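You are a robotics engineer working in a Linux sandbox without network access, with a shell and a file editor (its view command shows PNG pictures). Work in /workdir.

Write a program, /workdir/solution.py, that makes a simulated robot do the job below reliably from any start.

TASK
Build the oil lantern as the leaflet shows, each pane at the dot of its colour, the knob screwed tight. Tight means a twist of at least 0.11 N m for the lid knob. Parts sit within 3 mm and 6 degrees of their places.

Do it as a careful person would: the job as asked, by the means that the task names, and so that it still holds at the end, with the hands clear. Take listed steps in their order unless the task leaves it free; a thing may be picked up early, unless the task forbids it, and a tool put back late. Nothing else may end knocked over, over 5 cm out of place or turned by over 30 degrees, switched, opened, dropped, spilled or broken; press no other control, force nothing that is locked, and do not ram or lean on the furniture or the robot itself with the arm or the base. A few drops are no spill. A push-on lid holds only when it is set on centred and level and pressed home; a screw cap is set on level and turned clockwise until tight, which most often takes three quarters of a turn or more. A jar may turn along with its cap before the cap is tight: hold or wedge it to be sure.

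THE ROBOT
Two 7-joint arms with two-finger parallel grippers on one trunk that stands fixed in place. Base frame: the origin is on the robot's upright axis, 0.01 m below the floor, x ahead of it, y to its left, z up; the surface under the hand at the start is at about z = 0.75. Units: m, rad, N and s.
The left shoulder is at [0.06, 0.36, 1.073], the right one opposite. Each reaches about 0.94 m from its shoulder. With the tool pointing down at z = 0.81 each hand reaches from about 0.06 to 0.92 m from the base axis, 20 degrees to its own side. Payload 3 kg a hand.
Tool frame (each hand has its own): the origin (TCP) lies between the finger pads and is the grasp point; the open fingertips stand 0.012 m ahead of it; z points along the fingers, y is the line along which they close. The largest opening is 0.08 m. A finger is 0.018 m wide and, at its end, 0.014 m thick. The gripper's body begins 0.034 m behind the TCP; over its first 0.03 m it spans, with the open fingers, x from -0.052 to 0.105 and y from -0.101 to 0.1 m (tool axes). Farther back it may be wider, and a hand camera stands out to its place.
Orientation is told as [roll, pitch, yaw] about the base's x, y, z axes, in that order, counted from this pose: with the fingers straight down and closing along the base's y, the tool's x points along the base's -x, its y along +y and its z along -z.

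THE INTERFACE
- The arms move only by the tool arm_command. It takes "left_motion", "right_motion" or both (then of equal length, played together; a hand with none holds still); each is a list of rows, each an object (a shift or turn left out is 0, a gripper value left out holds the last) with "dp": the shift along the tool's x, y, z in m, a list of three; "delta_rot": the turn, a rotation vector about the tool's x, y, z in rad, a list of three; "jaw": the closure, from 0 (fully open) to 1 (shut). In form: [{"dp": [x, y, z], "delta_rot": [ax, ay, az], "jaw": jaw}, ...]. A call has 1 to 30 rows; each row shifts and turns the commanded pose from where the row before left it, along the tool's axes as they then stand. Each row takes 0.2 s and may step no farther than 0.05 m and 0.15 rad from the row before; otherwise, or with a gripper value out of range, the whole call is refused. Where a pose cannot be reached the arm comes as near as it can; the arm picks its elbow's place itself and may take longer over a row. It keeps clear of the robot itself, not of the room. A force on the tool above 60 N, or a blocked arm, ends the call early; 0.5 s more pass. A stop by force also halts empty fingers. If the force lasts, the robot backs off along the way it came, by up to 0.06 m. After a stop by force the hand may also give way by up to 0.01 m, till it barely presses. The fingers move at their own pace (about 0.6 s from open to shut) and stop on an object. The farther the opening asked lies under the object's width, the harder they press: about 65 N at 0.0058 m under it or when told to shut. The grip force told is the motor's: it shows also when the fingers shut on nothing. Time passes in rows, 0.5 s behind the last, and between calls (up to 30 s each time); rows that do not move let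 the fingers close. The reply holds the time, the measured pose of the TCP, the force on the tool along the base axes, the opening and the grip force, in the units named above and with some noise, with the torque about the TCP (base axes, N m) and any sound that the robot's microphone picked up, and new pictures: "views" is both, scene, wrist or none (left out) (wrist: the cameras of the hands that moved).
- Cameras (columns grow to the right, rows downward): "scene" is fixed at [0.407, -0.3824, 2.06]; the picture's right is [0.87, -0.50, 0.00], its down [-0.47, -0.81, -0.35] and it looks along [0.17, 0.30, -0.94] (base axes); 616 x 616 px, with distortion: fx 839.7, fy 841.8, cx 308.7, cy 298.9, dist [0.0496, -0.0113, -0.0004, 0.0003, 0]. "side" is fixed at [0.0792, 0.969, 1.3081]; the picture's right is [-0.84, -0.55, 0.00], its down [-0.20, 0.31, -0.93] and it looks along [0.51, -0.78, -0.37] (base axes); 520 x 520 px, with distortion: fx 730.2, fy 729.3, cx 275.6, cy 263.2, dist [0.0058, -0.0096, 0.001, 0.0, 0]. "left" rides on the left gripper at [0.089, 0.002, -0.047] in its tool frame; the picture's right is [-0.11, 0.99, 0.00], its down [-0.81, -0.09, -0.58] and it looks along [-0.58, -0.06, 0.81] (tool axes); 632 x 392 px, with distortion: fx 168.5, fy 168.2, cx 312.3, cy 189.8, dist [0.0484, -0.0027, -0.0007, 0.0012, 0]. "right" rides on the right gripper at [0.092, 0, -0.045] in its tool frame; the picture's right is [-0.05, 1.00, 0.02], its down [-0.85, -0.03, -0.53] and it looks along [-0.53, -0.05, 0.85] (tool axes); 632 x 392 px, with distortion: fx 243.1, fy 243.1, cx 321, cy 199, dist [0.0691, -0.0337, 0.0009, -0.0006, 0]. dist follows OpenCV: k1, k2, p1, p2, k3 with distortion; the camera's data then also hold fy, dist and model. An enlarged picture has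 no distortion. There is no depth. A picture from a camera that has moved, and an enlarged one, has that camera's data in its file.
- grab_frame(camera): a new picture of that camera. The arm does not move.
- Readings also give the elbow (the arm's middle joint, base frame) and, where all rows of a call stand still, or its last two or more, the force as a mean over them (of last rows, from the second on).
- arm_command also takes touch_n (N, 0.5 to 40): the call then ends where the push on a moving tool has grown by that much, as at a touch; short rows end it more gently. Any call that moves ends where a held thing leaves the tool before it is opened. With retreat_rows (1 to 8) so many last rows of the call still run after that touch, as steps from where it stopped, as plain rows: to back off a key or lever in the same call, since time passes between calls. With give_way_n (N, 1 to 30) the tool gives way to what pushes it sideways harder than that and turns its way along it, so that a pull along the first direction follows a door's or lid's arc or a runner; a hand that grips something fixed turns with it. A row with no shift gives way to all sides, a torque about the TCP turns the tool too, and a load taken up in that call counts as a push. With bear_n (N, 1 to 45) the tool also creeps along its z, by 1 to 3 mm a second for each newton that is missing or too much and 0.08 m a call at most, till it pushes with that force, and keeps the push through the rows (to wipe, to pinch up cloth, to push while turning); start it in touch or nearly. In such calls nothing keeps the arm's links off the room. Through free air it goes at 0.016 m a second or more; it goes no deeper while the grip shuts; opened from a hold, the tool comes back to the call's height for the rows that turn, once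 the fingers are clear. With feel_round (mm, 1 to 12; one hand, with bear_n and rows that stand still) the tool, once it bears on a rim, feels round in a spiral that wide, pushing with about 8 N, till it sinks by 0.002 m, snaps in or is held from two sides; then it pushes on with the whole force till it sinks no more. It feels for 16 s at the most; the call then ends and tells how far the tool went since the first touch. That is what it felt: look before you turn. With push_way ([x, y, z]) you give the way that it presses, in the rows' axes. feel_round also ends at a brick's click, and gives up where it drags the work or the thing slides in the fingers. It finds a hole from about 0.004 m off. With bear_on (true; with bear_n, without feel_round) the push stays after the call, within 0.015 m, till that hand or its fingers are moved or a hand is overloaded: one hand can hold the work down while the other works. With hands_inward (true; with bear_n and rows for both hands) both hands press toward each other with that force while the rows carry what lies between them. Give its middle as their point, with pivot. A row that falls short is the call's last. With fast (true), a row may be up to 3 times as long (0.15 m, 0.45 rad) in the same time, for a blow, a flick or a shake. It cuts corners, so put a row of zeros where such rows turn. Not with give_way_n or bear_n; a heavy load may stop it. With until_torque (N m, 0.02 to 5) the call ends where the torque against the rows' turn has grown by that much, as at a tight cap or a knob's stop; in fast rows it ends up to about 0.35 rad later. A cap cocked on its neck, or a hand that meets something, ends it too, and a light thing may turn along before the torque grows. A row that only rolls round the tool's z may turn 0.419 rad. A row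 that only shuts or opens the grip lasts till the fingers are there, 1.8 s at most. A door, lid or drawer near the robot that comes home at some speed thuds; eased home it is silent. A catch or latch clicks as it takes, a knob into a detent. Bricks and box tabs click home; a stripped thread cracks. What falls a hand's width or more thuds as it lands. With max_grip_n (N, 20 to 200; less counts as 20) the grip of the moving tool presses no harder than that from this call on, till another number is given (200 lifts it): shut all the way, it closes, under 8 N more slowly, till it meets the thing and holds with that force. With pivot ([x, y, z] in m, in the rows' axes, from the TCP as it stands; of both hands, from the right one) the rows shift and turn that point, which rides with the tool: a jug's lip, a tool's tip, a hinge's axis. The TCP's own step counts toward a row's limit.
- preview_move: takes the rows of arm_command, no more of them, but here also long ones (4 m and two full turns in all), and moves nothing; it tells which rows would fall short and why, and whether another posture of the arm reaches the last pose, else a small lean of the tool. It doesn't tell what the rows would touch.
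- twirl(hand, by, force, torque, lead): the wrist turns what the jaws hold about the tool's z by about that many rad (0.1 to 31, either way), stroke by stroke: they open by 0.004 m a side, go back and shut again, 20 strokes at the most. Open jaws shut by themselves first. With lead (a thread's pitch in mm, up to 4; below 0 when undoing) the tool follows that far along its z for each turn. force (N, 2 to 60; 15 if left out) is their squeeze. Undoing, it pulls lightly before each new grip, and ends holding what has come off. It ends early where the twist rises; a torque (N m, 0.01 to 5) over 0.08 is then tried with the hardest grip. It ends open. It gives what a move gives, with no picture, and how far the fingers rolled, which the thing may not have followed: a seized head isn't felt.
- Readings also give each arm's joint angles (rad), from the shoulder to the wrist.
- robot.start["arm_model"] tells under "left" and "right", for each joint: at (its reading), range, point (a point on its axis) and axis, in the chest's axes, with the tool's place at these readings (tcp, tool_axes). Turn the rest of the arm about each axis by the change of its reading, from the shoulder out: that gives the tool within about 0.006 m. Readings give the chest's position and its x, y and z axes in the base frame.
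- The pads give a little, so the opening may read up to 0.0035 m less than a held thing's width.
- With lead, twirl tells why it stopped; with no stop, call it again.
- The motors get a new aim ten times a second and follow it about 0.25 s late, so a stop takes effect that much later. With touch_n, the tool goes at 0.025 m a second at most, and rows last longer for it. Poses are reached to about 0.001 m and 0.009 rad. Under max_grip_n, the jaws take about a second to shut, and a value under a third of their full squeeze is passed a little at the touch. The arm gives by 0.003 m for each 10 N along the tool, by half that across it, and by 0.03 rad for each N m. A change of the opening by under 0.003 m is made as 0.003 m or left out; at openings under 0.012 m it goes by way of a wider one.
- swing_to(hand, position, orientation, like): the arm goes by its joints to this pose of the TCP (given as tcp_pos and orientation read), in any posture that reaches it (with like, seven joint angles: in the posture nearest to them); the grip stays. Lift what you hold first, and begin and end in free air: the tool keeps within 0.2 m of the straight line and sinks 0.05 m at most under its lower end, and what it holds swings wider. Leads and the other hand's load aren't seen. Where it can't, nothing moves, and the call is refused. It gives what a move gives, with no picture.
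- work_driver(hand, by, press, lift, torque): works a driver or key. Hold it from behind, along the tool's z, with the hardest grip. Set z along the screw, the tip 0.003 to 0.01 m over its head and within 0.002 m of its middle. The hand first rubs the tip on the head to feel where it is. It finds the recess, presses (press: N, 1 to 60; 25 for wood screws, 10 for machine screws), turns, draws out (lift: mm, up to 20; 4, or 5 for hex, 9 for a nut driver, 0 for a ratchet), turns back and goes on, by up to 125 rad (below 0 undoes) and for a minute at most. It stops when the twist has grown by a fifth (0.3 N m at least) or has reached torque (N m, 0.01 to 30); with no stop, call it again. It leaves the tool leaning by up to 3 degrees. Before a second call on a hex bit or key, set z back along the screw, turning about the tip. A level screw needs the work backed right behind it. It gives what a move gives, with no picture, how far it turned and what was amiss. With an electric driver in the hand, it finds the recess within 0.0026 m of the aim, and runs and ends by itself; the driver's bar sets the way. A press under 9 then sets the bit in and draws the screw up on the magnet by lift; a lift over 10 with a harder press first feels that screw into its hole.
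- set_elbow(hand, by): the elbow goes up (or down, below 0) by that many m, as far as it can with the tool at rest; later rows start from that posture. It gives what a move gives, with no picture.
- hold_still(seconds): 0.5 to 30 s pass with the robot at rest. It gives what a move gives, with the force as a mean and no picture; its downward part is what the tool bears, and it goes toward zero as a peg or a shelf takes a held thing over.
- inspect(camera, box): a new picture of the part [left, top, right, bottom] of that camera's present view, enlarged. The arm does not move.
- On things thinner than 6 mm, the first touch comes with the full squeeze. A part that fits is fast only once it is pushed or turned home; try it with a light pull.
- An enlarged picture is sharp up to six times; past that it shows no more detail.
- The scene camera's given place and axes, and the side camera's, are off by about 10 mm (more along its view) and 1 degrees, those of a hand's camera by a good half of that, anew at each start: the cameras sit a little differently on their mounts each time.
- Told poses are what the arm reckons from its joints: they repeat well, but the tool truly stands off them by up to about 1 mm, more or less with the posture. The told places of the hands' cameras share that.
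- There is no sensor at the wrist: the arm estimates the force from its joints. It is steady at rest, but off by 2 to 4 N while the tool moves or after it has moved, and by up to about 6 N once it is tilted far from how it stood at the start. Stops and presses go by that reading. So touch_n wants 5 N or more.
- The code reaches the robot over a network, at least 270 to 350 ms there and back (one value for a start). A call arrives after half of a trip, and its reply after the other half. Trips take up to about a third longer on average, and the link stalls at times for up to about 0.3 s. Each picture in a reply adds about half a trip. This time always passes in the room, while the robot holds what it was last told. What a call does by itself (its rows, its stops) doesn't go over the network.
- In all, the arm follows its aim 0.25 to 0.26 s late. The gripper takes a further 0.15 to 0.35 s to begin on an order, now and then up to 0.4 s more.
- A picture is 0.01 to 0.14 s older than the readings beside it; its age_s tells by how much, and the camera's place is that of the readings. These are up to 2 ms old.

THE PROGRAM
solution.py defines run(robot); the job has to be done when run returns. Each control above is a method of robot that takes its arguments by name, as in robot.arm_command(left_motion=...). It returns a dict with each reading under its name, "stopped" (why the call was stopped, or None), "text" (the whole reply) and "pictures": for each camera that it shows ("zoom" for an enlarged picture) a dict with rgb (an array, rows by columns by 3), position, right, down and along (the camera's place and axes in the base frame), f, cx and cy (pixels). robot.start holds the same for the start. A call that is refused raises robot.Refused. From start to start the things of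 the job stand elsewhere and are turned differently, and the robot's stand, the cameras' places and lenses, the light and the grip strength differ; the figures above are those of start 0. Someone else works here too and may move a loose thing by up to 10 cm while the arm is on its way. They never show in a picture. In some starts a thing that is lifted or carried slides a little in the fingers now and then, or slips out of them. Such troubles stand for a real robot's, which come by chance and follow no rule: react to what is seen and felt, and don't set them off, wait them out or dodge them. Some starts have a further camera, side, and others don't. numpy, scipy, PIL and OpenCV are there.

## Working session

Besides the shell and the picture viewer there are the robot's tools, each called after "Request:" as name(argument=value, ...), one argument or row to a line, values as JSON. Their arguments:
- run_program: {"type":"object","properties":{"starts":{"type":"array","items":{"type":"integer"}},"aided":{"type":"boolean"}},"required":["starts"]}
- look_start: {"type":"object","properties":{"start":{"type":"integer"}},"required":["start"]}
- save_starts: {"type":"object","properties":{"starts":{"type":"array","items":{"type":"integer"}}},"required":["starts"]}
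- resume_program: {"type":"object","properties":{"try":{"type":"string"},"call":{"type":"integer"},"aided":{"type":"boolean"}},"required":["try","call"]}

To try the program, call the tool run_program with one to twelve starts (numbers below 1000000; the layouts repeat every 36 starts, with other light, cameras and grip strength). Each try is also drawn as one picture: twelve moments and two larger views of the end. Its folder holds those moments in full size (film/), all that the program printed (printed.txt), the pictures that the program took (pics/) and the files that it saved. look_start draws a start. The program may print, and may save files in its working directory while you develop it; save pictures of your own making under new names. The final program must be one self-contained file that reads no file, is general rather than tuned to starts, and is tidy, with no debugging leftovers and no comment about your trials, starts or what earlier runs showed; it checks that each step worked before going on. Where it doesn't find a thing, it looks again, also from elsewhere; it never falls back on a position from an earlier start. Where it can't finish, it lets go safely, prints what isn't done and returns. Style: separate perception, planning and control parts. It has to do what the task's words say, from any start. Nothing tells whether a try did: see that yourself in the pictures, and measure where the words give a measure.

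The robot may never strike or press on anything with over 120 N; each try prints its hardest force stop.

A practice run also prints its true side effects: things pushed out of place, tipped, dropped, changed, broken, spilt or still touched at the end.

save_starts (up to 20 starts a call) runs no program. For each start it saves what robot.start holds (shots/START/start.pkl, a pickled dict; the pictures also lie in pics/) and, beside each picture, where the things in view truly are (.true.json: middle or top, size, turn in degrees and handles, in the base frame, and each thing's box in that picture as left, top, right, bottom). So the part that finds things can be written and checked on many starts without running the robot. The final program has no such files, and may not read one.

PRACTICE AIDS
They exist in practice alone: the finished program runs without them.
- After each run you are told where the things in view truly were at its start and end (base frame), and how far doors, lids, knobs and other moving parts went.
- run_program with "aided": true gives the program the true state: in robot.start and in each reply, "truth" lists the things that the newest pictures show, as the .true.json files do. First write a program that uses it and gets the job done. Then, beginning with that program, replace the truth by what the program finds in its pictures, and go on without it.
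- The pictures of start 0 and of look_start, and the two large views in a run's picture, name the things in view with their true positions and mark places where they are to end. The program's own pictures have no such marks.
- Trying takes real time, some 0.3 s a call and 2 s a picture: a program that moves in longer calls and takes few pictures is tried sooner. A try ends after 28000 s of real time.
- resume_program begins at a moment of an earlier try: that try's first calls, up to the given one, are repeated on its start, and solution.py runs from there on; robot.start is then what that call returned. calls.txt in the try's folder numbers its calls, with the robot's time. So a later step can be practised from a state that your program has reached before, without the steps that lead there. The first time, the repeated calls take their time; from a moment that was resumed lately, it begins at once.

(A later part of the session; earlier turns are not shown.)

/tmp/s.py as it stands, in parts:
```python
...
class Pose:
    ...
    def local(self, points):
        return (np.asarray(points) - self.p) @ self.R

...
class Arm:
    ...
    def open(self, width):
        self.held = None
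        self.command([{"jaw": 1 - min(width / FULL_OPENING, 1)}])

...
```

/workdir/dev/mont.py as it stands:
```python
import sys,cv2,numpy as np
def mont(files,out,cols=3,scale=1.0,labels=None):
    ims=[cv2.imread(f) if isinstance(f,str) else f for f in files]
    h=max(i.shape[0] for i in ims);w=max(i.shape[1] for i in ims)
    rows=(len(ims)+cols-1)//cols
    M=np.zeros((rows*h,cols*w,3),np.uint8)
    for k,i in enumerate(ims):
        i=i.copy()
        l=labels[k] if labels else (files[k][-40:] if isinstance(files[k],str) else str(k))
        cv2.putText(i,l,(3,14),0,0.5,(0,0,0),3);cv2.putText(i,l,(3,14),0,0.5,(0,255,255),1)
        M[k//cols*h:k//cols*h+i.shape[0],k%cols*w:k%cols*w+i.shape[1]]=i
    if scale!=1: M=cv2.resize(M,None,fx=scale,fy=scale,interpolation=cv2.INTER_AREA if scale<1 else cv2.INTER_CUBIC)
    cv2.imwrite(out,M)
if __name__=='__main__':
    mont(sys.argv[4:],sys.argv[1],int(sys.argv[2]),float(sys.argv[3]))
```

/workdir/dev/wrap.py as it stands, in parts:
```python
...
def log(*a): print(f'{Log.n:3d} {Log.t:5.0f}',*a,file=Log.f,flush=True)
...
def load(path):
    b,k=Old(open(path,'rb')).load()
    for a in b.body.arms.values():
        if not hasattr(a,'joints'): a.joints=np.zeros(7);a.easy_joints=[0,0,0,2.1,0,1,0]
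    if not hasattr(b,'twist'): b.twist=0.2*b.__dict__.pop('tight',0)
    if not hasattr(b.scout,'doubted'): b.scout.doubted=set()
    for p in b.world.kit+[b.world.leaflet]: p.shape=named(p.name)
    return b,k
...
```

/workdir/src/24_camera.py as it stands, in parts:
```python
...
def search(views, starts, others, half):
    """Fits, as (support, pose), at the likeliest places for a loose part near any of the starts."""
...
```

View /tmp/a.png

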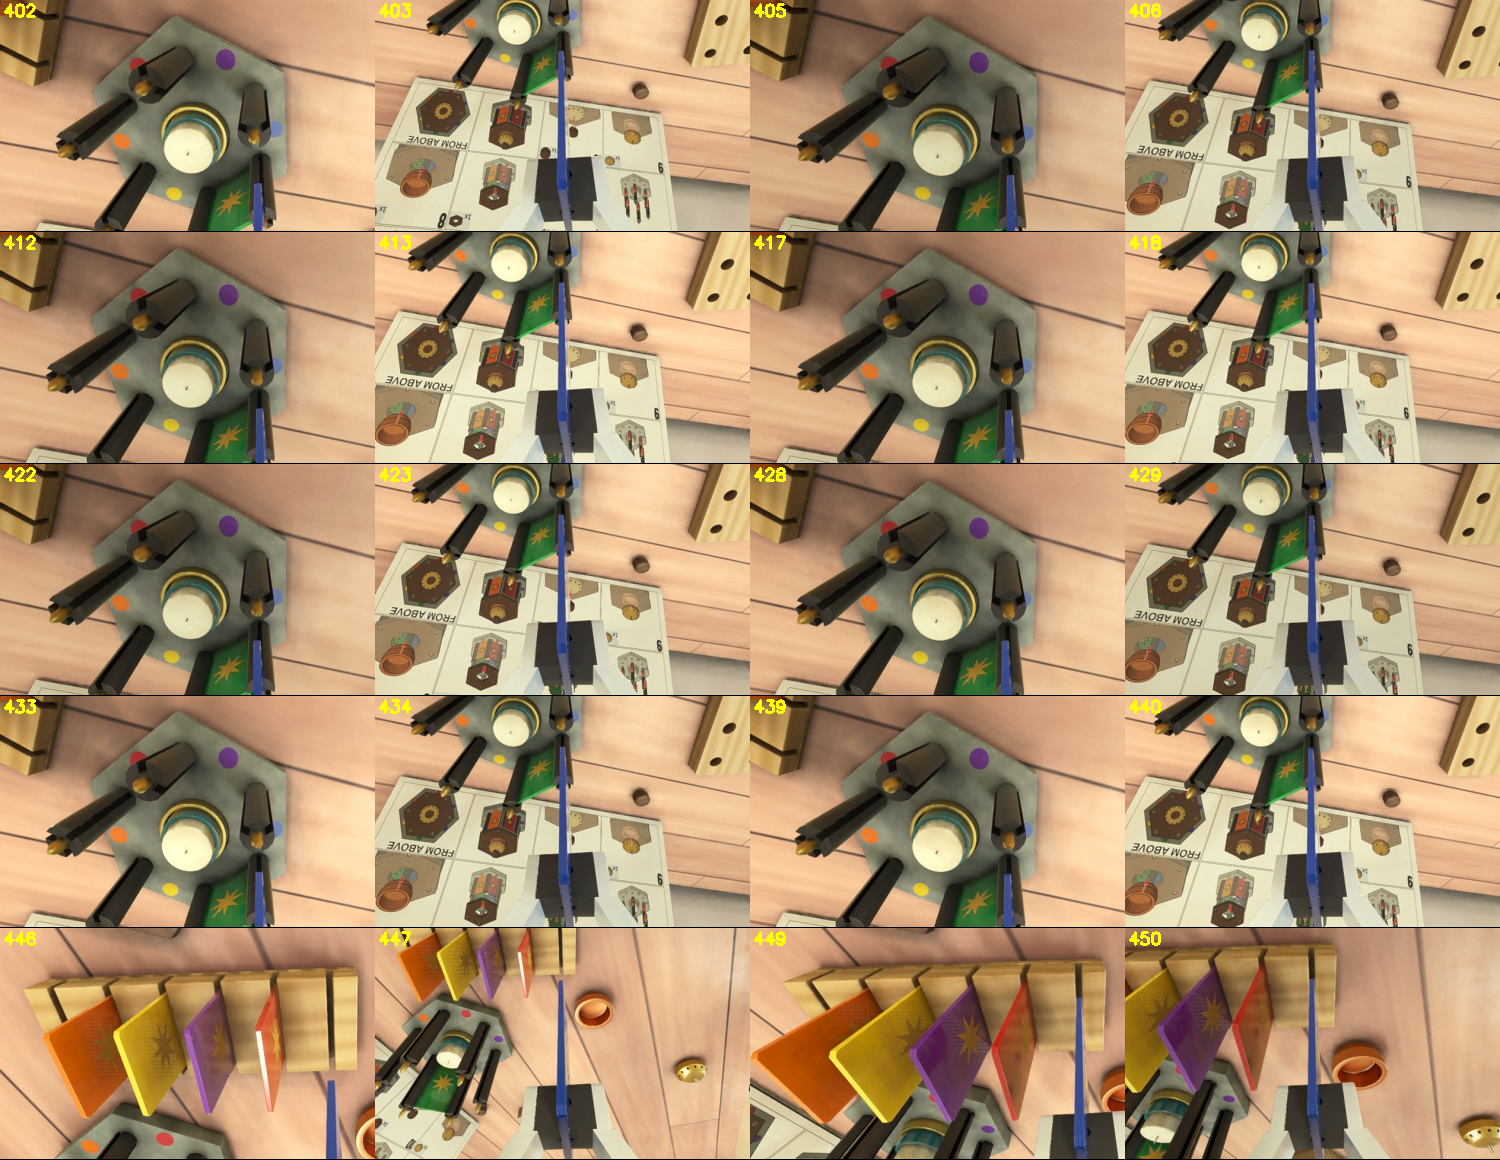

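```bash
cd /workdir; cat src/24_camera* src/26_world*
```

```text
class Camera:
    """One of the robot's cameras; fix tells how it truly sits against its told pose."""

    def __init__(self, robot, name, arm=None):
        self.robot, self.name, self.arm = robot, name, arm
        self.first = robot.start["pictures"][name]
        self.mount, self.shots = self.carrier.inverse() @ camera_pose(self.first), 1
        self.fix, self.white = Pose(), np.ones(3)

    @property
    def carrier(self):
        return self.arm.pose if self.arm else Pose()

    @property
    def outlook(self):
        """The present view, for its geometry alone."""
        return View(self.first, self.carrier @ self.mount @ self.fix)

    def view(self, picture):
        told, fingers = camera_pose(picture), []
        if self.arm:
            self.shots += 1
            self.mount = self.mount.toward(self.carrier.inverse() @ told, 1 / self.shots)
            self.arm.pose = told @ self.mount.inverse()
            pad = Pose(EY * self.arm.width / 2)
            fingers = [Part("finger", FINGER, self.arm.pose @ Pose(R=rot(UP * turn)) @ pad)
                       for turn in (0, np.pi)]
        return View(picture, told @ self.fix, self.white, fingers)

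    def frame(self):
        return self.view(self.robot.grab_frame(camera=self.name)["pictures"][self.name])

    def zoom(self, part, margin):
        """An enlarged picture of the part and what lies within the margin round it."""
        outlook = self.outlook
        pixels, rim = outlook.project(part.cloud), margin / outlook.pixel_size(part.middle)
        low = np.clip(pixels.min(0) - rim, 0, outlook.size - 30)
        high = np.clip(pixels.max(0) + rim, low + 30, outlook.size)
        lack = np.maximum(outlook.size / 6 - (high - low), 0) / 2
        box = np.r_[np.maximum(low - lack, 0), np.minimum(high + lack, outlook.size)]
        reply = self.robot.inspect(camera=self.name, box=box.astype(int).tolist())
        return self.view(reply["pictures"]["zoom"])


class Gauge:
    """Works out the base's size and pose, and how the cameras sit, from sights of the base."""

    BASE_SPREAD = np.array([50 * MM, 50 * MM, 8 * MM, 5 * DEG, 0.06 * MM])
    CAMERA_SPREAD = np.repeat([8 * MM, DEG, 0.6 * MM], 3)

    def __init__(self, base):
        self.guess, self.sights, self.cameras = base.at(base.pose), [], []

    def add(self, camera, view, seen):
        """Takes in the base as it appears in one more view; gives the best estimate so far."""
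        self.sights.append((camera, camera_pose(view.picture), view.pose.local(seen.point(DOTS))))
        if camera not in self.cameras:
            self.cameras.append(camera)
        grey = np.median(view.colours(seen.point(at_height(ring(24, 40), BASE_TOP))), axis=0)
        camera.white = view.white * grey / grey.mean()
        state = np.zeros(5 + 9 * len(self.cameras))
        state = least_squares(self.misses, state, method="lm").x
        base, fixes = self.unpack(least_squares(self.misses, state, loss="soft_l1", f_scale=2).x)
        for camera, (_, fix) in fixes.items():
            camera.fix = fix
        return base

    def unpack(self, state):
        """The base, and for each camera the shift of what carries it and its fix."""
        change = state[:5] * self.BASE_SPREAD
        base = self.guess.at(self.guess.pose.turned(UP * change[3]).shifted(change[:3]))
        base.scale += change[4]
        changes = state[5:].reshape(-1, 9) * self.CAMERA_SPREAD
        return base, {camera: (Pose(change[6:]), Pose(change[:3], rot(change[3:6])))
                      for camera, change in zip(self.cameras, changes)}

    def misses(self, state):
        base, fixes = self.unpack(state)
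        misses = [state]
        for camera, told, dots in self.sights:
            shift, fix = fixes[camera]
            expected = unit((shift @ told @ fix).local(base.point(DOTS))) * norm(dots)[:, None]
            misses.append((expected - dots).ravel() / (0.15 * MM))
        return np.concatenate(misses)


def find_leaflet(view, table):
    """The leaflet's pose, by the bare paper between its columns of drawings and by its edges."""
    up, along = np.meshgrid((38, 135, 220), np.linspace(-198, 198, 9))
    spots = CARD(np.dstack([up, along, 0 * up]).reshape(-1, 3)) * MM
    paper = np.repeat(np.arange(9) % 2 == 0, 3)
    x, y = np.meshgrid(np.arange(0.6, 1.15, 0.01), np.arange(-0.5, 0.5, 0.01))
    feet = np.dstack([x, y, np.full(x.shape, table)]).reshape(-1, 1, 3)
    pale = view.tones(5 * MM / view.pixel_size(feet.mean((0, 1)))).min(2)
    finds = []
    for yaw in np.arange(-45, 46, 3) * DEG:
        points = feet + spots @ rot(UP * yaw).T
        values, shown = view.sample(pale, points), view.shows(points)
        steps = (values[:, 3:] - values[:, :-3]) * np.where(paper[3:], 1, -1)
        scores = (np.tanh(steps / 0.3) * shown[:, 3:] * shown[:, :-3]).mean(1)
        finds.append((scores.max(), Pose.upright(feet[scores.argmax(), 0], yaw)))
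    leaflet = Part("leaflet", LEAFLET, best(finds)[1])
    return spot([view], leaflet, np.arange(-5, 6) * DEG, 18 * MM, 3 * MM)[0][1]


def find_clutter(view, table, known):
    """Places on the table at which the picture shows something other than the known parts."""
    x, y = np.meshgrid(np.arange(0.25, 1.05, 2.5 * MM), np.arange(-0.75, 0.75, 2.5 * MM))
    grid = np.dstack([x, y, np.full(x.shape, table)])
    near, far = (np.log(cv2.medianBlur(view.sample(view.rgb, grid), size) + 20.0) for size in (5, 41))
    light = (near - far).mean(2)
    odd = (norm(near - far - light[..., None]) > 0.08) | (light > 0.2) | (light < -0.6)
    bare = np.ones(view.rgb.shape[:2], np.uint8)
    for part in known:
        swollen = part.cloud + 15 * MM * unit(part.cloud - part.middle)
        cv2.fillConvexPoly(bare, cv2.convexHull(view.project(swollen).astype(np.int32)), 0)
    for finger in view.fingers:
        bare[int(view.project(finger.cloud)[:, 1].min()):] = 0
    steep = unit(view.pose.p - grid)[..., 2] > 0.68
    odd = cv2.morphologyEx(view.sample(bare, grid) * (odd & steep & view.shows(grid)),
                           cv2.MORPH_OPEN, np.ones((3, 3)))
    return grid[::3, ::3][odd[::3, ::3] > 0]


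def recognise(view, part, others, half=0.0, turn=0.0):
    """The best fit, as (support, pose), of a part that may be shifted by half and turned by turn."""
    cell = max(view.pixel_size(part.middle), part.radius / 35, half / 25)
    yaws = [yaw for yaw in yaws_of(part, cell) if abs(yaw) <= turn]
    lean = 1.0 if part.seat else 0.1
    free, finds = freedom((2, 2, 0.7), (lean, lean, 4 if part.turns else 0)), []
    for start in part.leanings():
        places = spot([view], start, yaws, half, cell, 2, (*view.fingers, *others)) if half else []
        for _, pose in [(0, start.pose)] + places:
            pose = fit([view], part.at(pose), free, others, reach=max(1.2 * cell, 1.5 * MM))
            finds.append((support(view, part.at(pose), others), pose))
        if best(finds)[0] > 0.75:
            break
    return best(finds)


def colour_match(views, part, others):
    """How well the views agree that a post is dark or that a pane has its hue, from 0.4 to 1."""
    def agrees(view):
        colour = tint(view, part, others)
        if kind == "post":
            return colour.max() < 110
        return chroma(colour) @ heading(HUES[kind] * DEG)[:2] > max(0.88 * norm(chroma(colour)), 0.25)

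    kind = part.name.removesuffix(" pane")
    return min(0.4 + np.mean([agrees(view) for view in views]), 1) if kind in ("post", *HUES) else 1


def recognise_from_sides(views, part, others):
    """The best fit to several views, as (support, pose), of a part that may lean or lie raised."""
    free = freedom((4, 4, 5), (8, 8, 5)) * (0.3 if part.seat else 1)
    for reach in (3 * MM, 1.5 * MM) if part.seat else (5 * MM, 2 * MM):
        part = part.at(fit(views, part, free, others, reach=reach))
    nudged = (fit([view], part, freedom((1, 1, 1)), others, reach=1.5 * MM) for view in views)
    scores = sorted(support(view, part.at(pose), others) for view, pose in zip(views, nudged))
    return np.mean(scores[-2:] if part.seat else scores) * colour_match(views, part, others), part.pose


def recognise_either_end(views, part, others):
    """The same for a loose part which, if it is round, may have its other end up."""
    def merit(find):
        # With its plain end up a round part shows little but its outline, which fits either end.
        plain = find[1].R[2, 2] * (1 if part.shape is KNOB else -1) > 0.87
        return find[0] - 0.19 * plain

    ends = [part.pose, part.pose.turned(np.pi * part.pose.R[:, 0], part.middle)][:1 + part.shape.round]
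    return max((recognise_from_sides(views, part.at(end), others) for end in ends), key=merit)


def search(views, starts, others, half):
    """Fits, as (support, pose), at the likeliest places for a loose part near any of the starts."""
    finds = []
    for start in starts:
        cell = np.clip(start.extent / 20, 1.2 * MM, 2.5 * MM)
        finds += spot(views, start, yaws_of(start, 1.3 * cell), half, cell, 6)
    places = (starts[0].at(pose) for _, pose in sorted(finds, key=lambda find: -find[0]))
    places = (place for place in places
              if not place.clashes(others) and colour_match(views, place, others) > 0.5)
    return [recognise_from_sides(views, place, others) for place in itertools.islice(places, 12)]


def flattened(part):
    """The part's axes, once it has sunk onto the face or side that is nearest to the table."""
    up = part.pose.R[2]
    sides = [EY, -EY] if part.shape is PANE else [unit(level(up))]
    face = part.pose.R @ max([UP, -UP, *sides], key=up.dot)
    return rot(unit(np.cross(face, UP)) * np.arccos(min(face[2], 1))) @ part.pose.R


def settled(part, table):
    """The part's pose, made exact where it shows the part resting flat, or on the table."""
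    flat = Pose(R=flattened(part))
    turn = flat.R if part.pose.angle_to(flat) < 4 * DEG else part.pose.R
    floor = table if part.floor < table + 4 * MM else part.floor
    return part.resting(level(part.middle) + UP * floor, turn).pose


def recognise_held(view, part, tool, others):
    """The best fit, as (support, pose), of a part that may have slid or swung between the pads."""
    def judged(pose):
        return np.mean([support(view, part.at(pose), others, way) for way in (None, ahead)]), pose

    def fitted(start, free, handicap):
        score, pose = judged(fit([view], part.at(start), free, others, tool.p))
        return score - handicap, pose

    _, across, ahead = tool.R.T
    firm = freedom((0.7, 0.5, 0.7), (0.7, 0.7, 1.5), tool.R)
    loose = freedom((3, 0.5, 3), (0.7, 4, 1.5), tool.R)
    finds = [fitted(part.pose, firm, 0), fitted(part.pose, loose, 0.05)]
    overlap = 12 * MM - tool.local(part.cloud)[:, 2].min()
    slid = [finds[0][1].shifted(ahead * slide) for slide in np.arange(-3 * MM, overlap, MM)]
    slid.sort(key=lambda pose: -support(view, part.at(pose), others, ahead))
    finds += [fitted(pose, firm, 0.04) for pose in slid[:3]]
    if best(finds)[0] < 0.45 and part.shape is not ROD:
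        for slide, swing in itertools.product(np.arange(0, overlap, 4 * MM), range(-12, 13, 3)):
            start = part.pose.shifted(ahead * slide).turned(across * swing * DEG, tool.p)
            finds.append(fitted(start, loose, 0.15))
    return best(finds)


def tint(view, part, others=()):
    """The colour of what can be seen of a part."""
    points = part.middle + (part.cloud - part.middle) * np.array([0.4, 0.7, 0.9])[:, None, None]
    points = points.reshape(-1, 3)
    for other in (*view.fingers, *others):
        seen = ~other.hides(points, view.pose.p)
        points = points[seen] if seen.any() else points
    return np.median(view.colours(points), axis=0)


def dot_colours(view, base):
    return np.median(view.colours(base.point(DOTS[:, None] + at_height(ring(8, 3.5), 0))), axis=1)

class World:
    """What is known of the room: the table's height, the kit's parts and their seats.

    clutter holds places of other things, mishaps the tool poses at which something went wrong.
    """

    def __init__(self):
        self.table = 0.74
        self.base, self.crown = Part("base", BASE), Part("crown", CROWN)
        self.dish, self.cup, self.candle = Part("dish", DISH), Part("cup", CUP), Part("candle", CANDLE)
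        self.bowl, self.lid, self.knob = Part("bowl", BOWL), Part("lid", LID), Part("knob", KNOB)
        self.post_rack, self.pane_rack = Part("post rack", POST_RACK), Part("pane rack", PANE_RACK)
        self.leaflet = Part("leaflet", LEAFLET)
        self.slots = {rack: [Seat(rack, place, stock.depth, 0, stock.turns, stock.play)
                             for place in stock.places]
                      for rack, stock in zip((self.post_rack, self.pane_rack), STOCKS.values())}
        self.posts = [Part("post", POST, seat=slot) for slot in self.slots[self.post_rack]]
        self.panes = [Part("pane", PANE, seat=slot) for slot in self.slots[self.pane_rack]]
        self.missing = [self.base, self.crown, self.post_rack, self.pane_rack, self.lid, self.cup,
                        self.bowl, self.dish, self.candle, self.knob]
        self.kit = self.missing + self.posts + self.panes
        self.dots, self.clutter, self.mishaps = None, np.zeros((0, 3)), []
        self.resize(1.04 * MM)

    def resize(self, scale):
        for part in self.kit:
            part.scale = scale
            if part.root in self.missing:
                part.pose = part.seat.pose if part.seat else Pose()

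    def others(self, *parts):
        """All that has been found, but for these parts."""
        return [part for part in (*self.kit, self.leaflet)
                if part.pose and part.root not in self.missing and part not in parts]

    def behind_leaflet(self, points):
        """Whether these places lie under the leaflet, or behind the wall that it stands at."""
        back, aside, _ = np.moveaxis(self.leaflet.pose.local(points), -1, 0)
        return back > np.where(abs(aside) < LEAFLET.high[1] * MM, 0, LEAFLET.high[0] * MM)

    def tops_near(self, part):
        """The heights on which the part may come to rest, if it falls about where it is."""
        tops = [self.table]
        for other in self.others(part, self.leaflet, *self.posts, *self.panes):
            top = other.cloud[:, 2].max()
            if norm(level(other.middle - part.middle)) < other.radius + 60 * MM:
                if abs(top - np.array(tops)).min() > 8 * MM:
                    tops.append(top)
        return tops

    def slots_for(self, part):
        return [slot for rack, slots in self.slots.items() for slot in slots
                if STOCKS[rack.shape].shape is part.shape]

    def load(self, holder):
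        return [part for part in self.kit if part.seat and part.seat.holder is holder]

    def free(self, seats):
        return [seat for seat in seats if all(part.seat is not seat for part in self.kit)]

    def move(self, part, pose):
        """Notes a part's new pose; what it carries goes along."""
        for other in self.load(part):
            self.move(other, pose @ part.pose.inverse() @ other.pose)
        part.pose = Pose(pose.p, rot(rotvec(pose.R)))

    def found(self, part, pose, seat=None):
        self.move(part, pose)
        part.seat, part.astray = seat, part.lies and not seat
        self.missing = [other for other in self.missing if other is not part]

    @contextmanager
    def supposing(self, moves):
        """For a while, has the parts at the seats given with them."""
        before = {part: part.pose for part, _ in moves}
        for part, seat in moves:
            part.pose = seat.pose
        try:
            yield
        finally:
            for part, pose in before.items():
                part.pose = pose

    def looks(self, part):
        """The model to look for, a rack with what it holds, and the parts that may hide it."""
        model = part.at(part.pose)
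        if part.astray:
            model.shape = ASTRAY.get(part.shape, part.shape)
        if part not in self.slots:
            return model, self.others(part)
        empty = self.free(self.slots[part])
        filled = [outline for outline, slot in zip(STOCKS[part.shape].outlines, self.slots[part])
                  if slot not in empty]
        model.shape = Shape(part.shape.solids + filled, part.shape.marks, 2, part.shape.sure)
        return model, self.others(part, *self.load(part))
```

```bash
cd /workdir; cat src/40_arm*
```

```text
# ---------------------------------------------------------------------------
# Control
# ---------------------------------------------------------------------------

FULL_OPENING = 80 * MM
# Under a push the commanded pose lies deeper than the tool, and the tool creeps outward (m/N).
SINKING, CREEP = 0.55 * MM, 0.11 * MM


def rows_between(start, end, step, turn_step=0.14):
    turn = rotvec(start.R.T @ end.R)
    count = int(max(norm(end.p - start.p) / step, norm(turn) / turn_step)) + 1
    return [{"dp": ((end.p - start.p) @ start.toward(end, k / count).R / count).tolist(),
             "delta_rot": (turn / count).tolist()} for k in range(count)]


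class Arm:
    """One arm: its readings, its commanded pose (aim), and the part that it holds in its grip."""

    def __init__(self, robot, hand):
        self.robot, self.hand = robot, hand
        self.held = self.grip = self.pinch = None
        self.note(robot.start, astray=True)
        self.camera, self.easy_joints = Camera(robot, hand, self), self.joints.tolist()

    def note(self, reply, astray):
        """Takes in the readings, and notices when the held part is gone."""
        position, angles, self.width, self.torque, self.elbow, self.joints = (
            np.array(reply[f"{self.hand}_{name}"], float)
            for name in ("tcp_pos", "orientation", "width", "wrist_torque", "elbow", "joint angles"))
        self.pose = Pose(position, Rotation.from_euler("xyz", angles).as_matrix() @ DOWN)
        if astray:
            self.aim_anew()
        if self.held:
            self.held.pose = self.pose @ self.grip.inverse()
            if self.width < max(self.pinch.width * self.held.scale - 6 * MM, 1 * MM):
                part, self.held = self.held, None
                raise Lost(part)

    def aim_anew(self):
        self.aim, self.arrivals = self.pose, 1

    def call(self, control, **arguments):
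        """Runs one of the robot's controls; tells whether it was stopped."""
        try:
            reply = control(**arguments)
        except self.robot.Refused as refusal:
            raise Trouble(f"the {self.hand} arm refused: {refusal}") from None
        self.note(reply, astray=reply["stopped"] or "feel_round" in arguments)
        return bool(reply["stopped"])

    def bulk(self, width=None):
        load = self.grip.local(self.held.at(Pose()).cloud) if self.held else ()
        return Bulk(self.hand, self.width if width is None else width, load)

    def command(self, rows, **options):
        """Plays the rows; tells whether they were cut short."""
        return any(self.call(self.robot.arm_command, **{f"{self.hand}_motion": rows[k:k + 30]}, **options)
                   for k in range(0, len(rows), 30))

    def follow(self, poses, step=45 * MM, width=None, **options):
        """Goes through the poses, setting the jaws after the first; tells whether it was stopped."""
        legs = [rows_between(start, end, step) for start, end in zip([self.aim, *poses], poses)]
        if width is not None:
            legs[1][0]["jaw"] = 1 - min(width / FULL_OPENING, 1)
        self.aim = poses[-1]
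        return self.command(sum(legs, []), **options)

    def move(self, *poses, **options):
        """Goes through the poses in free air."""
        if self.follow(poses, **options):
            raise Trouble(f"the {self.hand} hand met something on its way")
        off = norm(self.pose.p - self.aim.p) > 2.5 * MM or self.pose.angle_to(self.aim) > 1.2 * DEG
        self.arrivals = 1 if off else min(self.arrivals + 1, 8)
        self.aim = self.aim.toward(self.pose, 1 / self.arrivals)
        if norm(self.pose.p - poses[-1].p) > 8 * MM or self.pose.angle_to(poses[-1]) > 3 * DEG:
            raise Trouble(f"the {self.hand} hand falls short")

    def raise_elbow(self):
        """Brings the elbow back up if it has wandered to a side, where joints run into their ends."""
        sideways = unit(np.cross(UP, wrist(self.hand, self.pose) - shoulder(self.hand)))
        for _ in range(2):
            if abs((self.elbow - shoulder(self.hand)) @ sideways) > 50 * MM:
                self.call(self.robot.set_elbow, hand=self.hand, by=0.3)

    def unwind(self, height):
        """If the forearm has rolled over, rises and swings back into an easy posture at this height."""
        if abs(self.joints[4]) > 1.85:
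            self.follow([self.aim.shifted(UP * max(height - self.aim.p[2], 0))])
            outward = level(self.pose.p - shoulder(self.hand))
            place = level(shoulder(self.hand)) + 0.5 * unit(outward) + UP * height
            self.call(self.robot.swing_to, hand=self.hand, position=place.tolist(),
                      orientation=[0, 0, float(bearing(outward))], like=self.easy_joints)
            self.aim_anew()

    def settle(self, pose, within):
        """Goes to a nearby pose, and closer if need be."""
        for _ in range(3):
            self.move(pose, step=20 * MM)
            if norm(level(self.pose.p - pose.p)) < within:
                return

    def touch(self, pose, force=6, step=3 * MM):
        """Goes slowly down toward the pose till it meets something; tells whether it did."""
        met = self.follow([Pose(level(pose.p) + UP * self.aim.p[2], pose.R), pose], step, touch_n=force)
        if met:
            self.aim = Pose(level(pose.p) + UP * self.pose.p[2], pose.R)
        return met

    def lower(self, pose):
        """Goes down to the pose, ready to stop at anything in the way."""
        if self.touch(pose, 9, 5 * MM) and self.pose.p[2] > pose.p[2] + 2 * MM:
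            raise Trouble(f"the {self.hand} hand met something below it")

    def dip(self, pose, deeper):
        """Goes straight to the pose, and so much deeper if nothing stops the fingertips."""
        self.follow([pose, pose.shifted(-UP * deeper)], 2.5 * MM, touch_n=5)
        if norm(self.pose.p - pose.p) > 5 * MM:
            raise Trouble(f"the {self.hand} hand met something below it")

    def feel(self, force, width):
        """Presses down and feels round for the way in."""
        self.command([{}, {}], bear_n=force, feel_round=width / MM,
                     push_way=(-UP @ self.aim.R).tolist())

    def wipe(self, start, end):
        """Sets the fingertips down at the start, draws them to the end with a light push, and rises."""
        if self.touch(start.shifted(-8 * MM * UP)):
            self.follow([Pose(level(end.p) + UP * self.aim.p[2], end.R)], 4 * MM, bear_n=8,
                        push_way=(-UP @ self.aim.R).tolist())
        self.aim_anew()
        self.move(self.aim.shifted(35 * MM * UP), step=9 * MM)

    @contextmanager
    def bearing_down(self, force):
        """For a while, presses the tool straight down where it stands."""
        place = self.pose.p
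        shift = -CREEP * force * unit(level(place - shoulder(self.hand)))
        for _ in range(2):
            self.command([{"dp": (shift @ self.aim.R / 4).tolist()}] * 4 + [{}], bear_n=force)
            self.aim, shift = self.aim.shifted(shift), level(place - self.pose.p)
        self.aim = self.aim.shifted(-UP * SINKING * force)
        try:
            yield
        finally:
            self.follow([Pose(level(place) + UP * self.pose.p[2], self.aim.R)], step=4 * MM)

    def wring(self, angle, **options):
        """Rolls the tool clockwise; tells the torque that is read against that."""
        count = int(abs(angle) / 0.4) + 1
        self.aim = self.aim @ Pose(R=rot(UP * angle))
        self.command([{"delta_rot": [0, 0, angle / count]}] * count, **options)
        return self.torque[2]

    def open(self, width):
        self.held = None
        self.command([{"jaw": 1 - min(width / FULL_OPENING, 1)}])

    def let_go(self, width, shift=0.0):
        """Takes the push off what is gripped and shifts it, then opens the jaws and rises."""
        self.settle(Pose(self.pose.p + shift + 0.3 * MM * UP, self.aim.R), 0.5 * MM)
        self.open(width)
        self.move(self.aim.shifted(35 * MM * UP), step=9 * MM)

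    def shut(self, part, pinch):
        """Grips the part, and makes sure that something of its width is between the pads."""
        self.command([{"jaw": 1}], max_grip_n=pinch.force)
        if not -3.5 * MM < self.width - pinch.width * part.scale < 1.5 * MM or self.width < MM:
            self.open(opening(part, pinch))
            raise Lost(part)

    def hold(self, part, pinch):
        self.shut(part, pinch)
        self.held, self.pinch, self.grip = part, pinch, part.pose.inverse() @ self.pose
```

```bash
cd /workdir; cat dev/wrap.py | head -150; python - <<'E'
import re,glob,numpy as np,collections
rows=collections.defaultdict(list)
for f in sorted(glob.glob('runs/0[45]*/log.txt')):
    cum=None
    for l in open(f):
        m=re.search(r'shut (.*) ([\d.]+)$',l)
        if m: cum=np.zeros(3); w=float(m.group(2)); n=0
        m=re.search(r'held (.*?) ([\d.]+) d\[(.*?)\] r\[(.*?)\]',l)
        if m and cum is not None:
            cum+=np.array(m.group(4).split(),float); n+=1
            k=m.group(1).split()[-1]+('_f' if w<5 else '')
            if n==2: rows[k].append((cum[2],f,l.split()[0]))
for k,v in rows.items():
    z=np.array([a[0] for a in v]); print(k,len(z),np.round(np.percentile(z,[0,1,5,25,50,75,95,99,100]),1))
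    print([a for a in v if abs(a[0])>1.5][:12])
E
```

```text
"""dev wrapper: logs + overlays + snapshots"""
import sys,os,pickle,time,traceback,glob
sys.path.insert(0,'/workdir/dev')
import lib as L
from lib import np,cv2,MM,DEG
class Log:
    n=0;t=0;truth=[];k=0;robot=None;views=[];sides=[]
def log(*a): print(f'{Log.n:3d} {Log.t:5.0f}',*a,file=Log.f,flush=True)
class Proxy:
    def __getattr__(s,name):
        if name.startswith('__'): raise AttributeError(name)
        f=getattr(Log.robot,name)
        if name in('start','Refused'): return f
        def g(**k):
            r=f(**k);Log.n+=1;Log.t=r.get('time_s',Log.t)
            if r.get('truth') and r.get('pictures'): Log.truth=r['truth']
            if name not in('inspect','grab_frame'):
                h=k.get('hand') or ('left' if 'left_motion' in k else 'right')
                print(Log.n,h,r.get(h+'_tcp_pos'),r.get(h+'_orientation'),r.get(h+'_joint angles'),r.get(h+'_elbow'),file=open('joints.txt','a'))
                extra=[l.replace("the force on the tool changed by as much as was asked; the commanded pose now lies on the row's line, as far along as the tool got",'touch') for l in r['text'].split('\n') if not l.startswith(('left_','right_','time_s','chest','left joints','right joints','stops so far'))]
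                if name=='set_elbow': log('   elbow',r.get(h+'_elbow'))
                elif extra: log('   !',h,r.get(h+'_tcp_pos'),r.get(h+'_ft_force'),r.get(h+'_width'),*extra)
            return r
        return g
def hook(owner,name,after,before=None):
    f=getattr(owner,name)
    def g(*a,**k):
        if before: before(*a,**k)
        t=time.process_time()
        try: r=f(*a,**k)
        except L.Trouble as e:
            if not hasattr(e,'told'): e.told=1;log('TROUBLE',name,e)
            raise
        Log.dt=time.process_time()-t
        if after: after(r,*a,**k)
        return r
    setattr(owner,name,g)
def terr(part):
    key=part.name if 'pane' in part.name or 'rack' in part.name else {'lid':'pierced','candle':'votive'}.get(part.name,part.name)
    C=[np.array(t['centre']) for t in Log.truth if key in t['name']]
    if not C: return ''
    c=min(C,key=lambda c:L.norm(c-part.middle));return 'true'+str(((part.point((0,0,(part.shape.low[2]+part.shape.high[2])/2))-c)/MM).round(1))
def shown(kind,r,view,part,others,**extra):
    Log.k+=1;p=part.at(r[1])
    log(f'  #{Log.k} {kind} {part.name} {r[0]:.2f} d{((p.pose.p-part.pose.p)/MM).round(1)} r{(L.rotvec(p.pose.R@part.pose.R.T)/DEG).round(1)}',terr(p),f'{Log.dt:.1f}s')
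    im=L.overlay(view,[p],others);cv2.putText(im,f'{part.name} {r[0]:.2f}',(5,im.shape[0]-8),0,0.6,(0,255,255),2);cv2.imwrite(f'ov/{Log.k}.jpg',im)
    kept,view.kept=view.kept,{}
    pickle.dump((kind,view,(part.name,part.pose,part.scale,bool(part.seat),len(part.shape.solids)),[(o.name,o.pose,o.scale) for o in others],r,extra,terr(p)),open(f'ov/{Log.k}.pkl','wb'));view.kept=kept
def install():
    hook(L,'recognise',lambda r,v,p,o,*a:shown('see',r,v,p,o,args=a))
    hook(L,'recognise_held',lambda r,v,p,t,o:shown('held',r,v,p,o,tool=t))
    hook(L.Scout,'sight_base',lambda r,s,c,g,d:shown('gauge '+c.name,(r[1],r[2].pose),r[0],g,()))
    hook(L.Scout,'find_base',lambda r,s:log('BASE',s.world.base.pose.p,round(s.world.base.scale*1e3,4),[round(t['size'][0]/.1418,3) for t in Log.robot.start.get('truth',[]) if 'crown' in t['name']],L.name_colours(s.world.dots),[(c.fix.p/MM,L.rotvec(c.fix.R)/DEG) for c in [a.camera for a in s.body.arms.values()]]))
    hook(L.Scout,'name_panes',lambda r,s:log('PANES',[(p.name,terr(p)) for p in s.world.panes]))
    hook(L.Planner,'choose',lambda p,s,w:log(f'PLAN {p.part.name} {p.hand} cost {p.cost:.1f} w{p.pinch.width} tilt {L.tool_tilt(p.part.pose@p.grip)/DEG:.0f} roll {L.roll(p.hand,p.part.pose@p.grip):.1f} at {p.part.pose.p} -> {p.seat.holder.name} {Log.dt:.1f}s'))
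    hook(L.Arm,'settle',lambda r,a,p,w:log('   settle',((a.pose.p-p.p)/MM).round(1),(L.rotvec(a.pose.R@p.R.T)/DEG).round(1)))
    hook(L.Arm,'touch',lambda r,a,p,*x:log('   touched' if r else '   reached',((a.pose.p-p.p)/MM).round(1),(L.rotvec(a.pose.R@p.R.T)/DEG).round(1)))
    hook(L.Arm,'shut',lambda r,a,p,*x,**k:log('   shut',p.name,(a.width/p.scale).round(1)))
    hook(L.Planner,'dragging',lambda r,s,p:log('NUDGE',p.name,r[0],r[1].p,round(L.tool_tilt(r[1])/DEG),r[2].p,round(r[1].angle_to(r[2]),1),f'{Log.dt:.0f}s'))
    hook(L.Arm,'wipe',lambda r,a,p,s:log('   wiped',a.pose.p))
    def putting(b,a,s): Log.part=a.held
    hook(L.Builder,'put',lambda r,b,a,s:log('PLACED',Log.part.name,((Log.part.pose.p-s.pose.p)/MM).round(1),s.holder.name),putting)
    hook(L.Builder,'give_up',None,lambda b,r:log('SAY give up',traceback.format_exc() if not isinstance(r,L.Trouble) else r))
    def sides(r,vs,p,o):
        Log.sides.append((r,vs,p,o))
    def rounded(r,s,p,seats):
        if Log.sides:
            r_,vs,q,o=max(Log.sides,key=lambda x:x[0][0])
            for v in vs: shown('side',r_,v,q,o)
        log('ROUND',p.name,r,bool(p.seat),p.pose.p,round(p.pose.lean/DEG),[round(float(x[0][0]),2) for x in Log.sides],f'{Log.dt:.0f}s');Log.sides.clear()
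    hook(L,'recognise_from_sides',sides);hook(L.Scout,'look_round',rounded)
    def clut(r,v,t,k):
        Log.k+=1;im=v.rgb[...,::-1].copy()
        for u in v.project(r): cv2.circle(im,tuple(int(a) for a in u),1,(255,0,255),-1)
        cv2.imwrite(f'ov/{Log.k}.jpg',im);log(f'  #{Log.k} clutter',len(r))
    hook(L,'find_clutter',clut)
    hook(L.Arm,'wring',lambda r,a,ang,**k:log('   wring',round(ang,1),k,a.pose.p,r) if abs(ang)>.1 else print(r,end=' ',file=Log.f))
    def snap(b,*a): pickle.dump((b,Log.k),open(f'snap/{Log.n}.pkl','wb'));log('---')
    hook(L.Builder,'recover',None,snap);hook(L.Builder,'advance',None)
def named(name):
    return getattr(L,(name if 'rack' in name else name.split()[-1]).upper().replace(' ','_'))
class OldPinch:
    def __new__(c,*a): return L.Pinch(*a[:len(L.Pinch._fields)])
class Old(pickle.Unpickler):
    def find_class(s,m,n): return OldPinch if n=='Pinch' else super().find_class(m,n)
def load(path):
    b,k=Old(open(path,'rb')).load()
    for a in b.body.arms.values():
        if not hasattr(a,'joints'): a.joints=np.zeros(7);a.easy_joints=[0,0,0,2.1,0,1,0]
    if not hasattr(b,'twist'): b.twist=0.2*b.__dict__.pop('tight',0)
    if not hasattr(b.scout,'doubted'): b.scout.doubted=set()
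    for p in b.world.kit+[b.world.leaflet]: p.shape=named(p.name)
    return b,k
def run(robot,resume=None,job=None):
    Log.robot=robot;Log.f=open('log.txt','w');os.makedirs('ov',exist_ok=True);os.makedirs('snap',exist_ok=True);install();t=time.time()
    try:
        if resume:
            b,Log.k=load(f'/workdir/runs/{resume[0]}/snap/{resume[1]}.pkl');Log.n=resume[1]
            if b.steps and not b.world.dish.seat: b.persist(b.make_room)
            (job or L.Builder.assemble)(b)
        elif job: job(L.Builder(Proxy()))
        else: L.run(Proxy())
        log('END')
    except Exception: log(traceback.format_exc())
    log('real',round(time.time()-t),'cpu',round(time.process_time()));print(' '*3000)
post 220 [-1.1 -0.8 -0.5 -0.2  0.   0.1  0.4  0.5  0.6]
[]
dish 37 [-0.1 -0.1  0.   0.   0.   0.   0.1  0.4  0.5]
[]
cup 35 [-0.4 -0.3 -0.1  0.   0.   0.1  0.1  0.2  0.2]
[]
candle 33 [-0.1 -0.1 -0.1  0.   0.   0.   0.1  0.2  0.2]
[]
pane 18 [-0.2 -0.2 -0.2 -0.1 -0.   0.   0.5  0.7  0.7]
[]
pane_f 186 [-3.1 -1.5 -0.6 -0.3  0.   0.2  0.5  0.9  1.7]
[(np.float64(-3.1), 'runs/050_start57/log.txt', '406'), (np.float64(1.7000000000000002), 'runs/050_start59/log.txt', '525')]
crown 30 [-1.  -1.  -0.8 -0.3 -0.   0.2  0.9  1.   1. ]
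[]
bowl 30 [-0.1 -0.1 -0.1  0.   0.   0.   0.1  0.1  0.1]
[]
lid 29 [-0.7 -0.7 -0.6 -0.3 -0.1  0.1  0.3  0.4  0.5]
[]
knob 36 [-0.1 -0.1 -0.   0.   0.   0.   0.   0.   0. ]
[]
```

```bash
cd /workdir; cat src/10_geometry* | sed -n 1,140p; cat > dev/t30.py <<'E'
import re,glob,pickle,sys
import wrap as W, lib as L
from lib import np,MM,DEG
for d in sorted(glob.glob('/workdir/runs/0[45][046]*')):
    try: lines=open(d+'/log.txt').read().split('\n')
    except: continue
    out=[];n=0;w=9
    for l in lines:
        m=re.search(r'shut (.*) ([\d.]+)$',l)
        if m: w=float(m.group(2));n=0
        m=re.search(r'#(\d+) held .*pane',l)
        if m and w<5:
            n+=1
            if n==2:
                kind,view,p,o,r,extra,t=pickle.load(open(f'{d}/ov/{m.group(1)}.pkl','rb'))
                tool=extra['tool'];y=tool.R.T@r[1].R[:,1];y*=np.sign(y[1])
                out.append(f"{y[0]/DEG:+.1f}/{y[2]/DEG:+.1f}/{r[1].local(tool.p)[1]*np.sign((tool.R.T@r[1].R[:,1])[1])/MM:+.1f}")
    print(d[-12:],*out)
E
cd dev; python t30.py
```

```text
# ---------------------------------------------------------------------------
# Geometry
# ---------------------------------------------------------------------------

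def rot(vector):
    return Rotation.from_rotvec(vector).as_matrix()


def rotvec(matrix):
    return Rotation.from_matrix(matrix).as_rotvec()


def norm(vectors):
    return np.linalg.norm(vectors, axis=-1)


def unit(vectors):
    return vectors / np.maximum(norm(vectors), 1e-12)[..., None]


def heading(angle):
    """Level unit vectors at these angles."""
    return np.stack([np.cos(angle), np.sin(angle), np.zeros_like(angle)], axis=-1)


def bearing(vector):
    return np.arctan2(vector[..., 1], vector[..., 0])


def wrap(angle, period=2 * np.pi):
    return (angle + period / 2) % period - period / 2


def level(vector):
    return vector * (1, 1, 0)


class Pose:
    """A frame: its origin p, and its axes as the columns of R."""

    def __init__(self, p=(0, 0, 0), R=None):
        self.p = np.array(p, float)
        self.R = np.eye(3) if R is None else np.array(R, float)

    @classmethod
    def upright(cls, p, yaw=0.0):
        return cls(p, rot(UP * yaw))

    def __matmul__(self, other):
        return Pose(self(other.p), self.R @ other.R)

    def __call__(self, points):
        return np.asarray(points) @ self.R.T + self.p

    def local(self, points):
        return (np.asarray(points) - self.p) @ self.R

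    def inverse(self):
        return Pose(-self.p @ self.R, self.R.T)

    def shifted(self, by):
        return Pose(self.p + by, self.R)

    def turned(self, vector, about=None):
        about = self.p if about is None else about
        turn = rot(vector)
        return Pose(about + turn @ (self.p - about), turn @ self.R)

    def toward(self, other, share):
        turn = rotvec(self.R.T @ other.R)
        return Pose(self.p + share * (other.p - self.p), self.R @ rot(share * turn))

    def angle_to(self, other):
        return norm(rotvec(self.R.T @ other.R))

    @property
    def yaw(self):
        return bearing(self.R[:, 0])

    @property
    def lean(self):
        return np.arccos(np.clip(self.R[2, 2], -1, 1))


def ring(count, radius, start=0.0):
    """Points spaced evenly round a circle, as x and y."""
    return radius * heading(start + np.arange(count) * 2 * np.pi / count)[:, :2]


def line_edge(a, b, step):
    """Points along a straight edge, each with the edge's direction."""
    a, b = np.array(a, float), np.array(b, float)
    count = max(1, int(norm(b - a) / step))
    shares = (np.arange(count) + 1.0) / (count + 1)
    return np.hstack([a + shares[:, None] * (b - a), np.tile(unit(b - a), (count, 1))])


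def circle_edge(centre, radius, step):
    count = max(8, int(2 * np.pi * radius / step))
    angles = np.arange(count) * 2 * np.pi / count
    return np.hstack([centre + radius * heading(angles), heading(angles + np.pi / 2)])


def loop_edge(corners, step):
    return np.vstack([line_edge(a, b, step) for a, b in zip(corners, np.roll(corners, -1, 0))])


def at_height(outline, z):
    return np.column_stack([outline, np.full(len(outline), z)])


def within(outline, points):
    """Which of the plane points lie inside the polygon."""
    x, y = points[..., 0], points[..., 1]
    inside = np.zeros(x.shape, bool)
    for (x0, y0), (x1, y1) in zip(outline, np.roll(outline, -1, 0)):
        if y0 != y1:
            inside ^= ((y0 > y) != (y1 > y)) & (x < x0 + (y - y0) * (x1 - x0) / (y1 - y0))
    return inside


class Lathe:
    """A round solid; its profile of (radius, height) runs from the axis back to the axis.

    The corners listed in smooth show only where they form the outline.
    """

    def __init__(self, profile, step, smooth=(), at=(0, 0, 0)):
        self.profile, self.step, self.at = np.array(profile, float), step, np.array(at)
        self.rims = {i: circle_edge(UP * z, r, step) for i, (r, z) in enumerate(profile) if r > 0}
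        self.smooth = smooth
        self.points = np.vstack(list(self.rims.values()))[:, :3] + at

    def holds(self, points):
        points = points - self.at
        return within(self.profile, np.stack([norm(points[..., :2]) + 1e-6, points[..., 2]], -1))

    def edges(self, eye):
        eye, edges, slopes = eye - self.at, [], np.diff(self.profile, axis=0)
        for i, rim in self.rims.items():
/040_start75
044_start110 +0.0/+0.2/-0.1 -0.2/+0.1/+0.1 -0.1/+0.2/-0.0 -0.4/+0.1/+0.0 +1.0/-0.1/-0.3 +1.1/-0.1/-0.4
044_start113 +0.5/+0.2/-0.3 +0.4/-0.0/-0.2 +0.2/+0.0/-0.1 +0.2/-0.1/+0.0 -0.0/+0.1/-0.0 +0.0/-0.0/-0.0
044_start114 -0.3/-0.2/-0.0 -0.2/+0.1/+0.1 -0.5/+0.2/+0.1 -0.4/-0.2/-0.1 -0.2/-0.2/-0.1 -0.2/-0.2/-0.2
044_start116 -0.7/-0.1/+0.2 +0.2/+0.1/-0.3 -0.1/+0.0/-0.1 -0.1/-0.0/-0.1 -0.0/+1.2/-0.3 -0.0/+0.0/-0.1
044_start121 -0.1/+0.1/-0.2 +0.1/+0.0/-0.5 -0.1/+0.0/-0.4 -0.2/+0.1/-0.4 -0.3/-0.1/-0.2 +0.0/+0.2/-0.5
044_start123 -0.4/+0.1/+0.2 -0.1/+0.0/+0.1 -0.1/-0.1/+0.0 -0.1/-0.1/+0.0 -0.3/+0.0/+0.1 -0.2/-0.0/+0.0 -0.1/-0.1/+0.0
044_start124 +0.0/-0.1/-0.0 +0.0/+0.0/-0.2 -0.1/+0.1/-0.2 -0.0/-0.1/-0.1 -0.2/-0.2/+0.0 -0.4/-0.2/+0.1
044_start125 +0.1/-0.1/-0.1 -0.1/-0.0/+0.0 +0.1/-0.1/-0.1 -0.0/+0.1/-0.2 +0.1/-0.1/-0.1 +0.1/+0.1/-0.4
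046_start144 +0.2/-0.2/+0.1 -0.2/+0.8/+0.1 -0.9/-0.0/+0.5 -0.6/+0.1/+0.4 +0.3/-0.3/+0.0 +0.4/-0.4/+0.1 +0.5/-0.3/-0.1 +0.8/-0.3/-0.3 +0.1/-0.4/+0.3
046_start145 +0.1/+0.1/-0.2 +0.0/-0.0/-0.1 +0.2/+0.1/-0.2 +0.0/+0.0/-0.2 +0.1/+0.0/-0.1 +0.1/-0.0/-0.2
046_start147 +0.0/-0.1/+0.0 +0.2/+0.1/-0.2 +0.1/-0.1/-0.1 +0.1/-0.1/-0.0 +0.3/+0.0/-0.1 +0.2/+0.0/-0.1
046_start148 -0.3/-0.3/+0.0 -0.6/-0.2/+0.1 -0.2/-0.0/-0.1 -0.1/-0.2/-0.1 +0.1/+0.0/-0.3 -0.2/-0.1/-0.1
046_start151 +0.1/-0.0/-0.2 -1.2/+0.2/+0.4 -0.1/-0.2/-0.1 +0.0/-0.1/-0.1 -0.3/-0.1/-0.1 -0.5/-0.3/+0.0
046_start153 -0.3/-0.1/-0.1 -0.1/+0.1/-0.3 -0.4/-0.0/-0.1 +0.1/-0.1/+0.2 +0.4/-0.2/-0.3 +0.4/+0.3/-0.3
046_start154 +0.1/+0.1/-0.1 +0.5/+0.0/-0.2 +0.2/+0.1/-0.1 +0.1/+0.2/-0.1 +0.2/+0.1/-0.0 +0.1/+0.1/+0.1
046_start155 +0.4/-0.0/-0.8 -0.0/+0.0/-0.7 -0.1/+0.0/-0.7 -0.0/-0.1/+0.2 +0.2/-0.0/-0.8 -0.2/-0.1/-0.6
046_start156 -1.1/-0.1/-0.1 -0.4/+0.1/-0.0 -0.2/+0.1/-0.1 -0.0/+0.1/-0.2 -1.4/-0.2/+0.1 -0.3/+0.1/-0.3
046_start158 +0.0/+0.0/-0.6 -1.4/+0.3/-0.1 -0.1/-0.0/-0.6 -0.1/+0.1/-0.6 -1.5/+0.1/+0.1 -0.1/+0.0/-0.6
046_start162 -0.2/-0.2/+0.1 +0.1/+0.1/-0.2 -0.2/-0.0/-0.0 +0.2/+0.0/-0.2 -0.2/-0.0/-0.0 -0.1/-0.1/-0.0
046_start163 -0.0/+0.0/-0.3 +0.1/-0.1/-0.3 -0.3/-0.2/-0.1 +0.0/+0.1/+0.1 -0.3/-0.2/-0.0 +0.1/-0.0/-0.2
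/050_start20 -0.0/+0.1/-0.1 -0.1/+0.0/-0.0 +0.4/-0.4/-0.4 +0.5/-0.3/-0.4 -0.1/-0.1/-0.3 +0.5/-0.0/-0.3
/050_start23 +0.2/-0.1/+0.0 +0.6/-0.0/-0.2 -0.3/-0.1/+0.3 -0.2/+0.1/+0.2 +0.0/-0.0/+0.1 +0.2/-0.1/+0.0
/050_start56 +0.2/-0.2/-0.0 +0.1/-0.1/-0.0 +0.2/-0.2/+0.0 +0.3/-0.1/-0.1 -0.3/-0.2/+0.1 +0.5/-0.1/-0.2
/050_start57 -0.1/+0.0/-0.1 -3.2/+0.3/+0.8 +0.1/+0.1/-0.2 -0.4/-0.1/-0.3 -0.1/+0.0/-0.1 -0.2/+0.1/-0.4 -0.6/-0.2/-0.2
/050_start58 -0.4/-0.1/+0.2 -0.4/-0.1/+0.3 -0.6/-0.2/+0.3 +0.0/+0.2/+0.0 -0.4/-0.1/+0.1 -0.4/-0.1/+0.1
/050_start59 -0.2/-0.0/+0.0 +0.6/-0.3/-0.3 -0.2/-0.1/+0.0 -0.1/-0.1/+0.0 -0.0/-0.0/-0.1 +1.8/-0.0/-1.0
```

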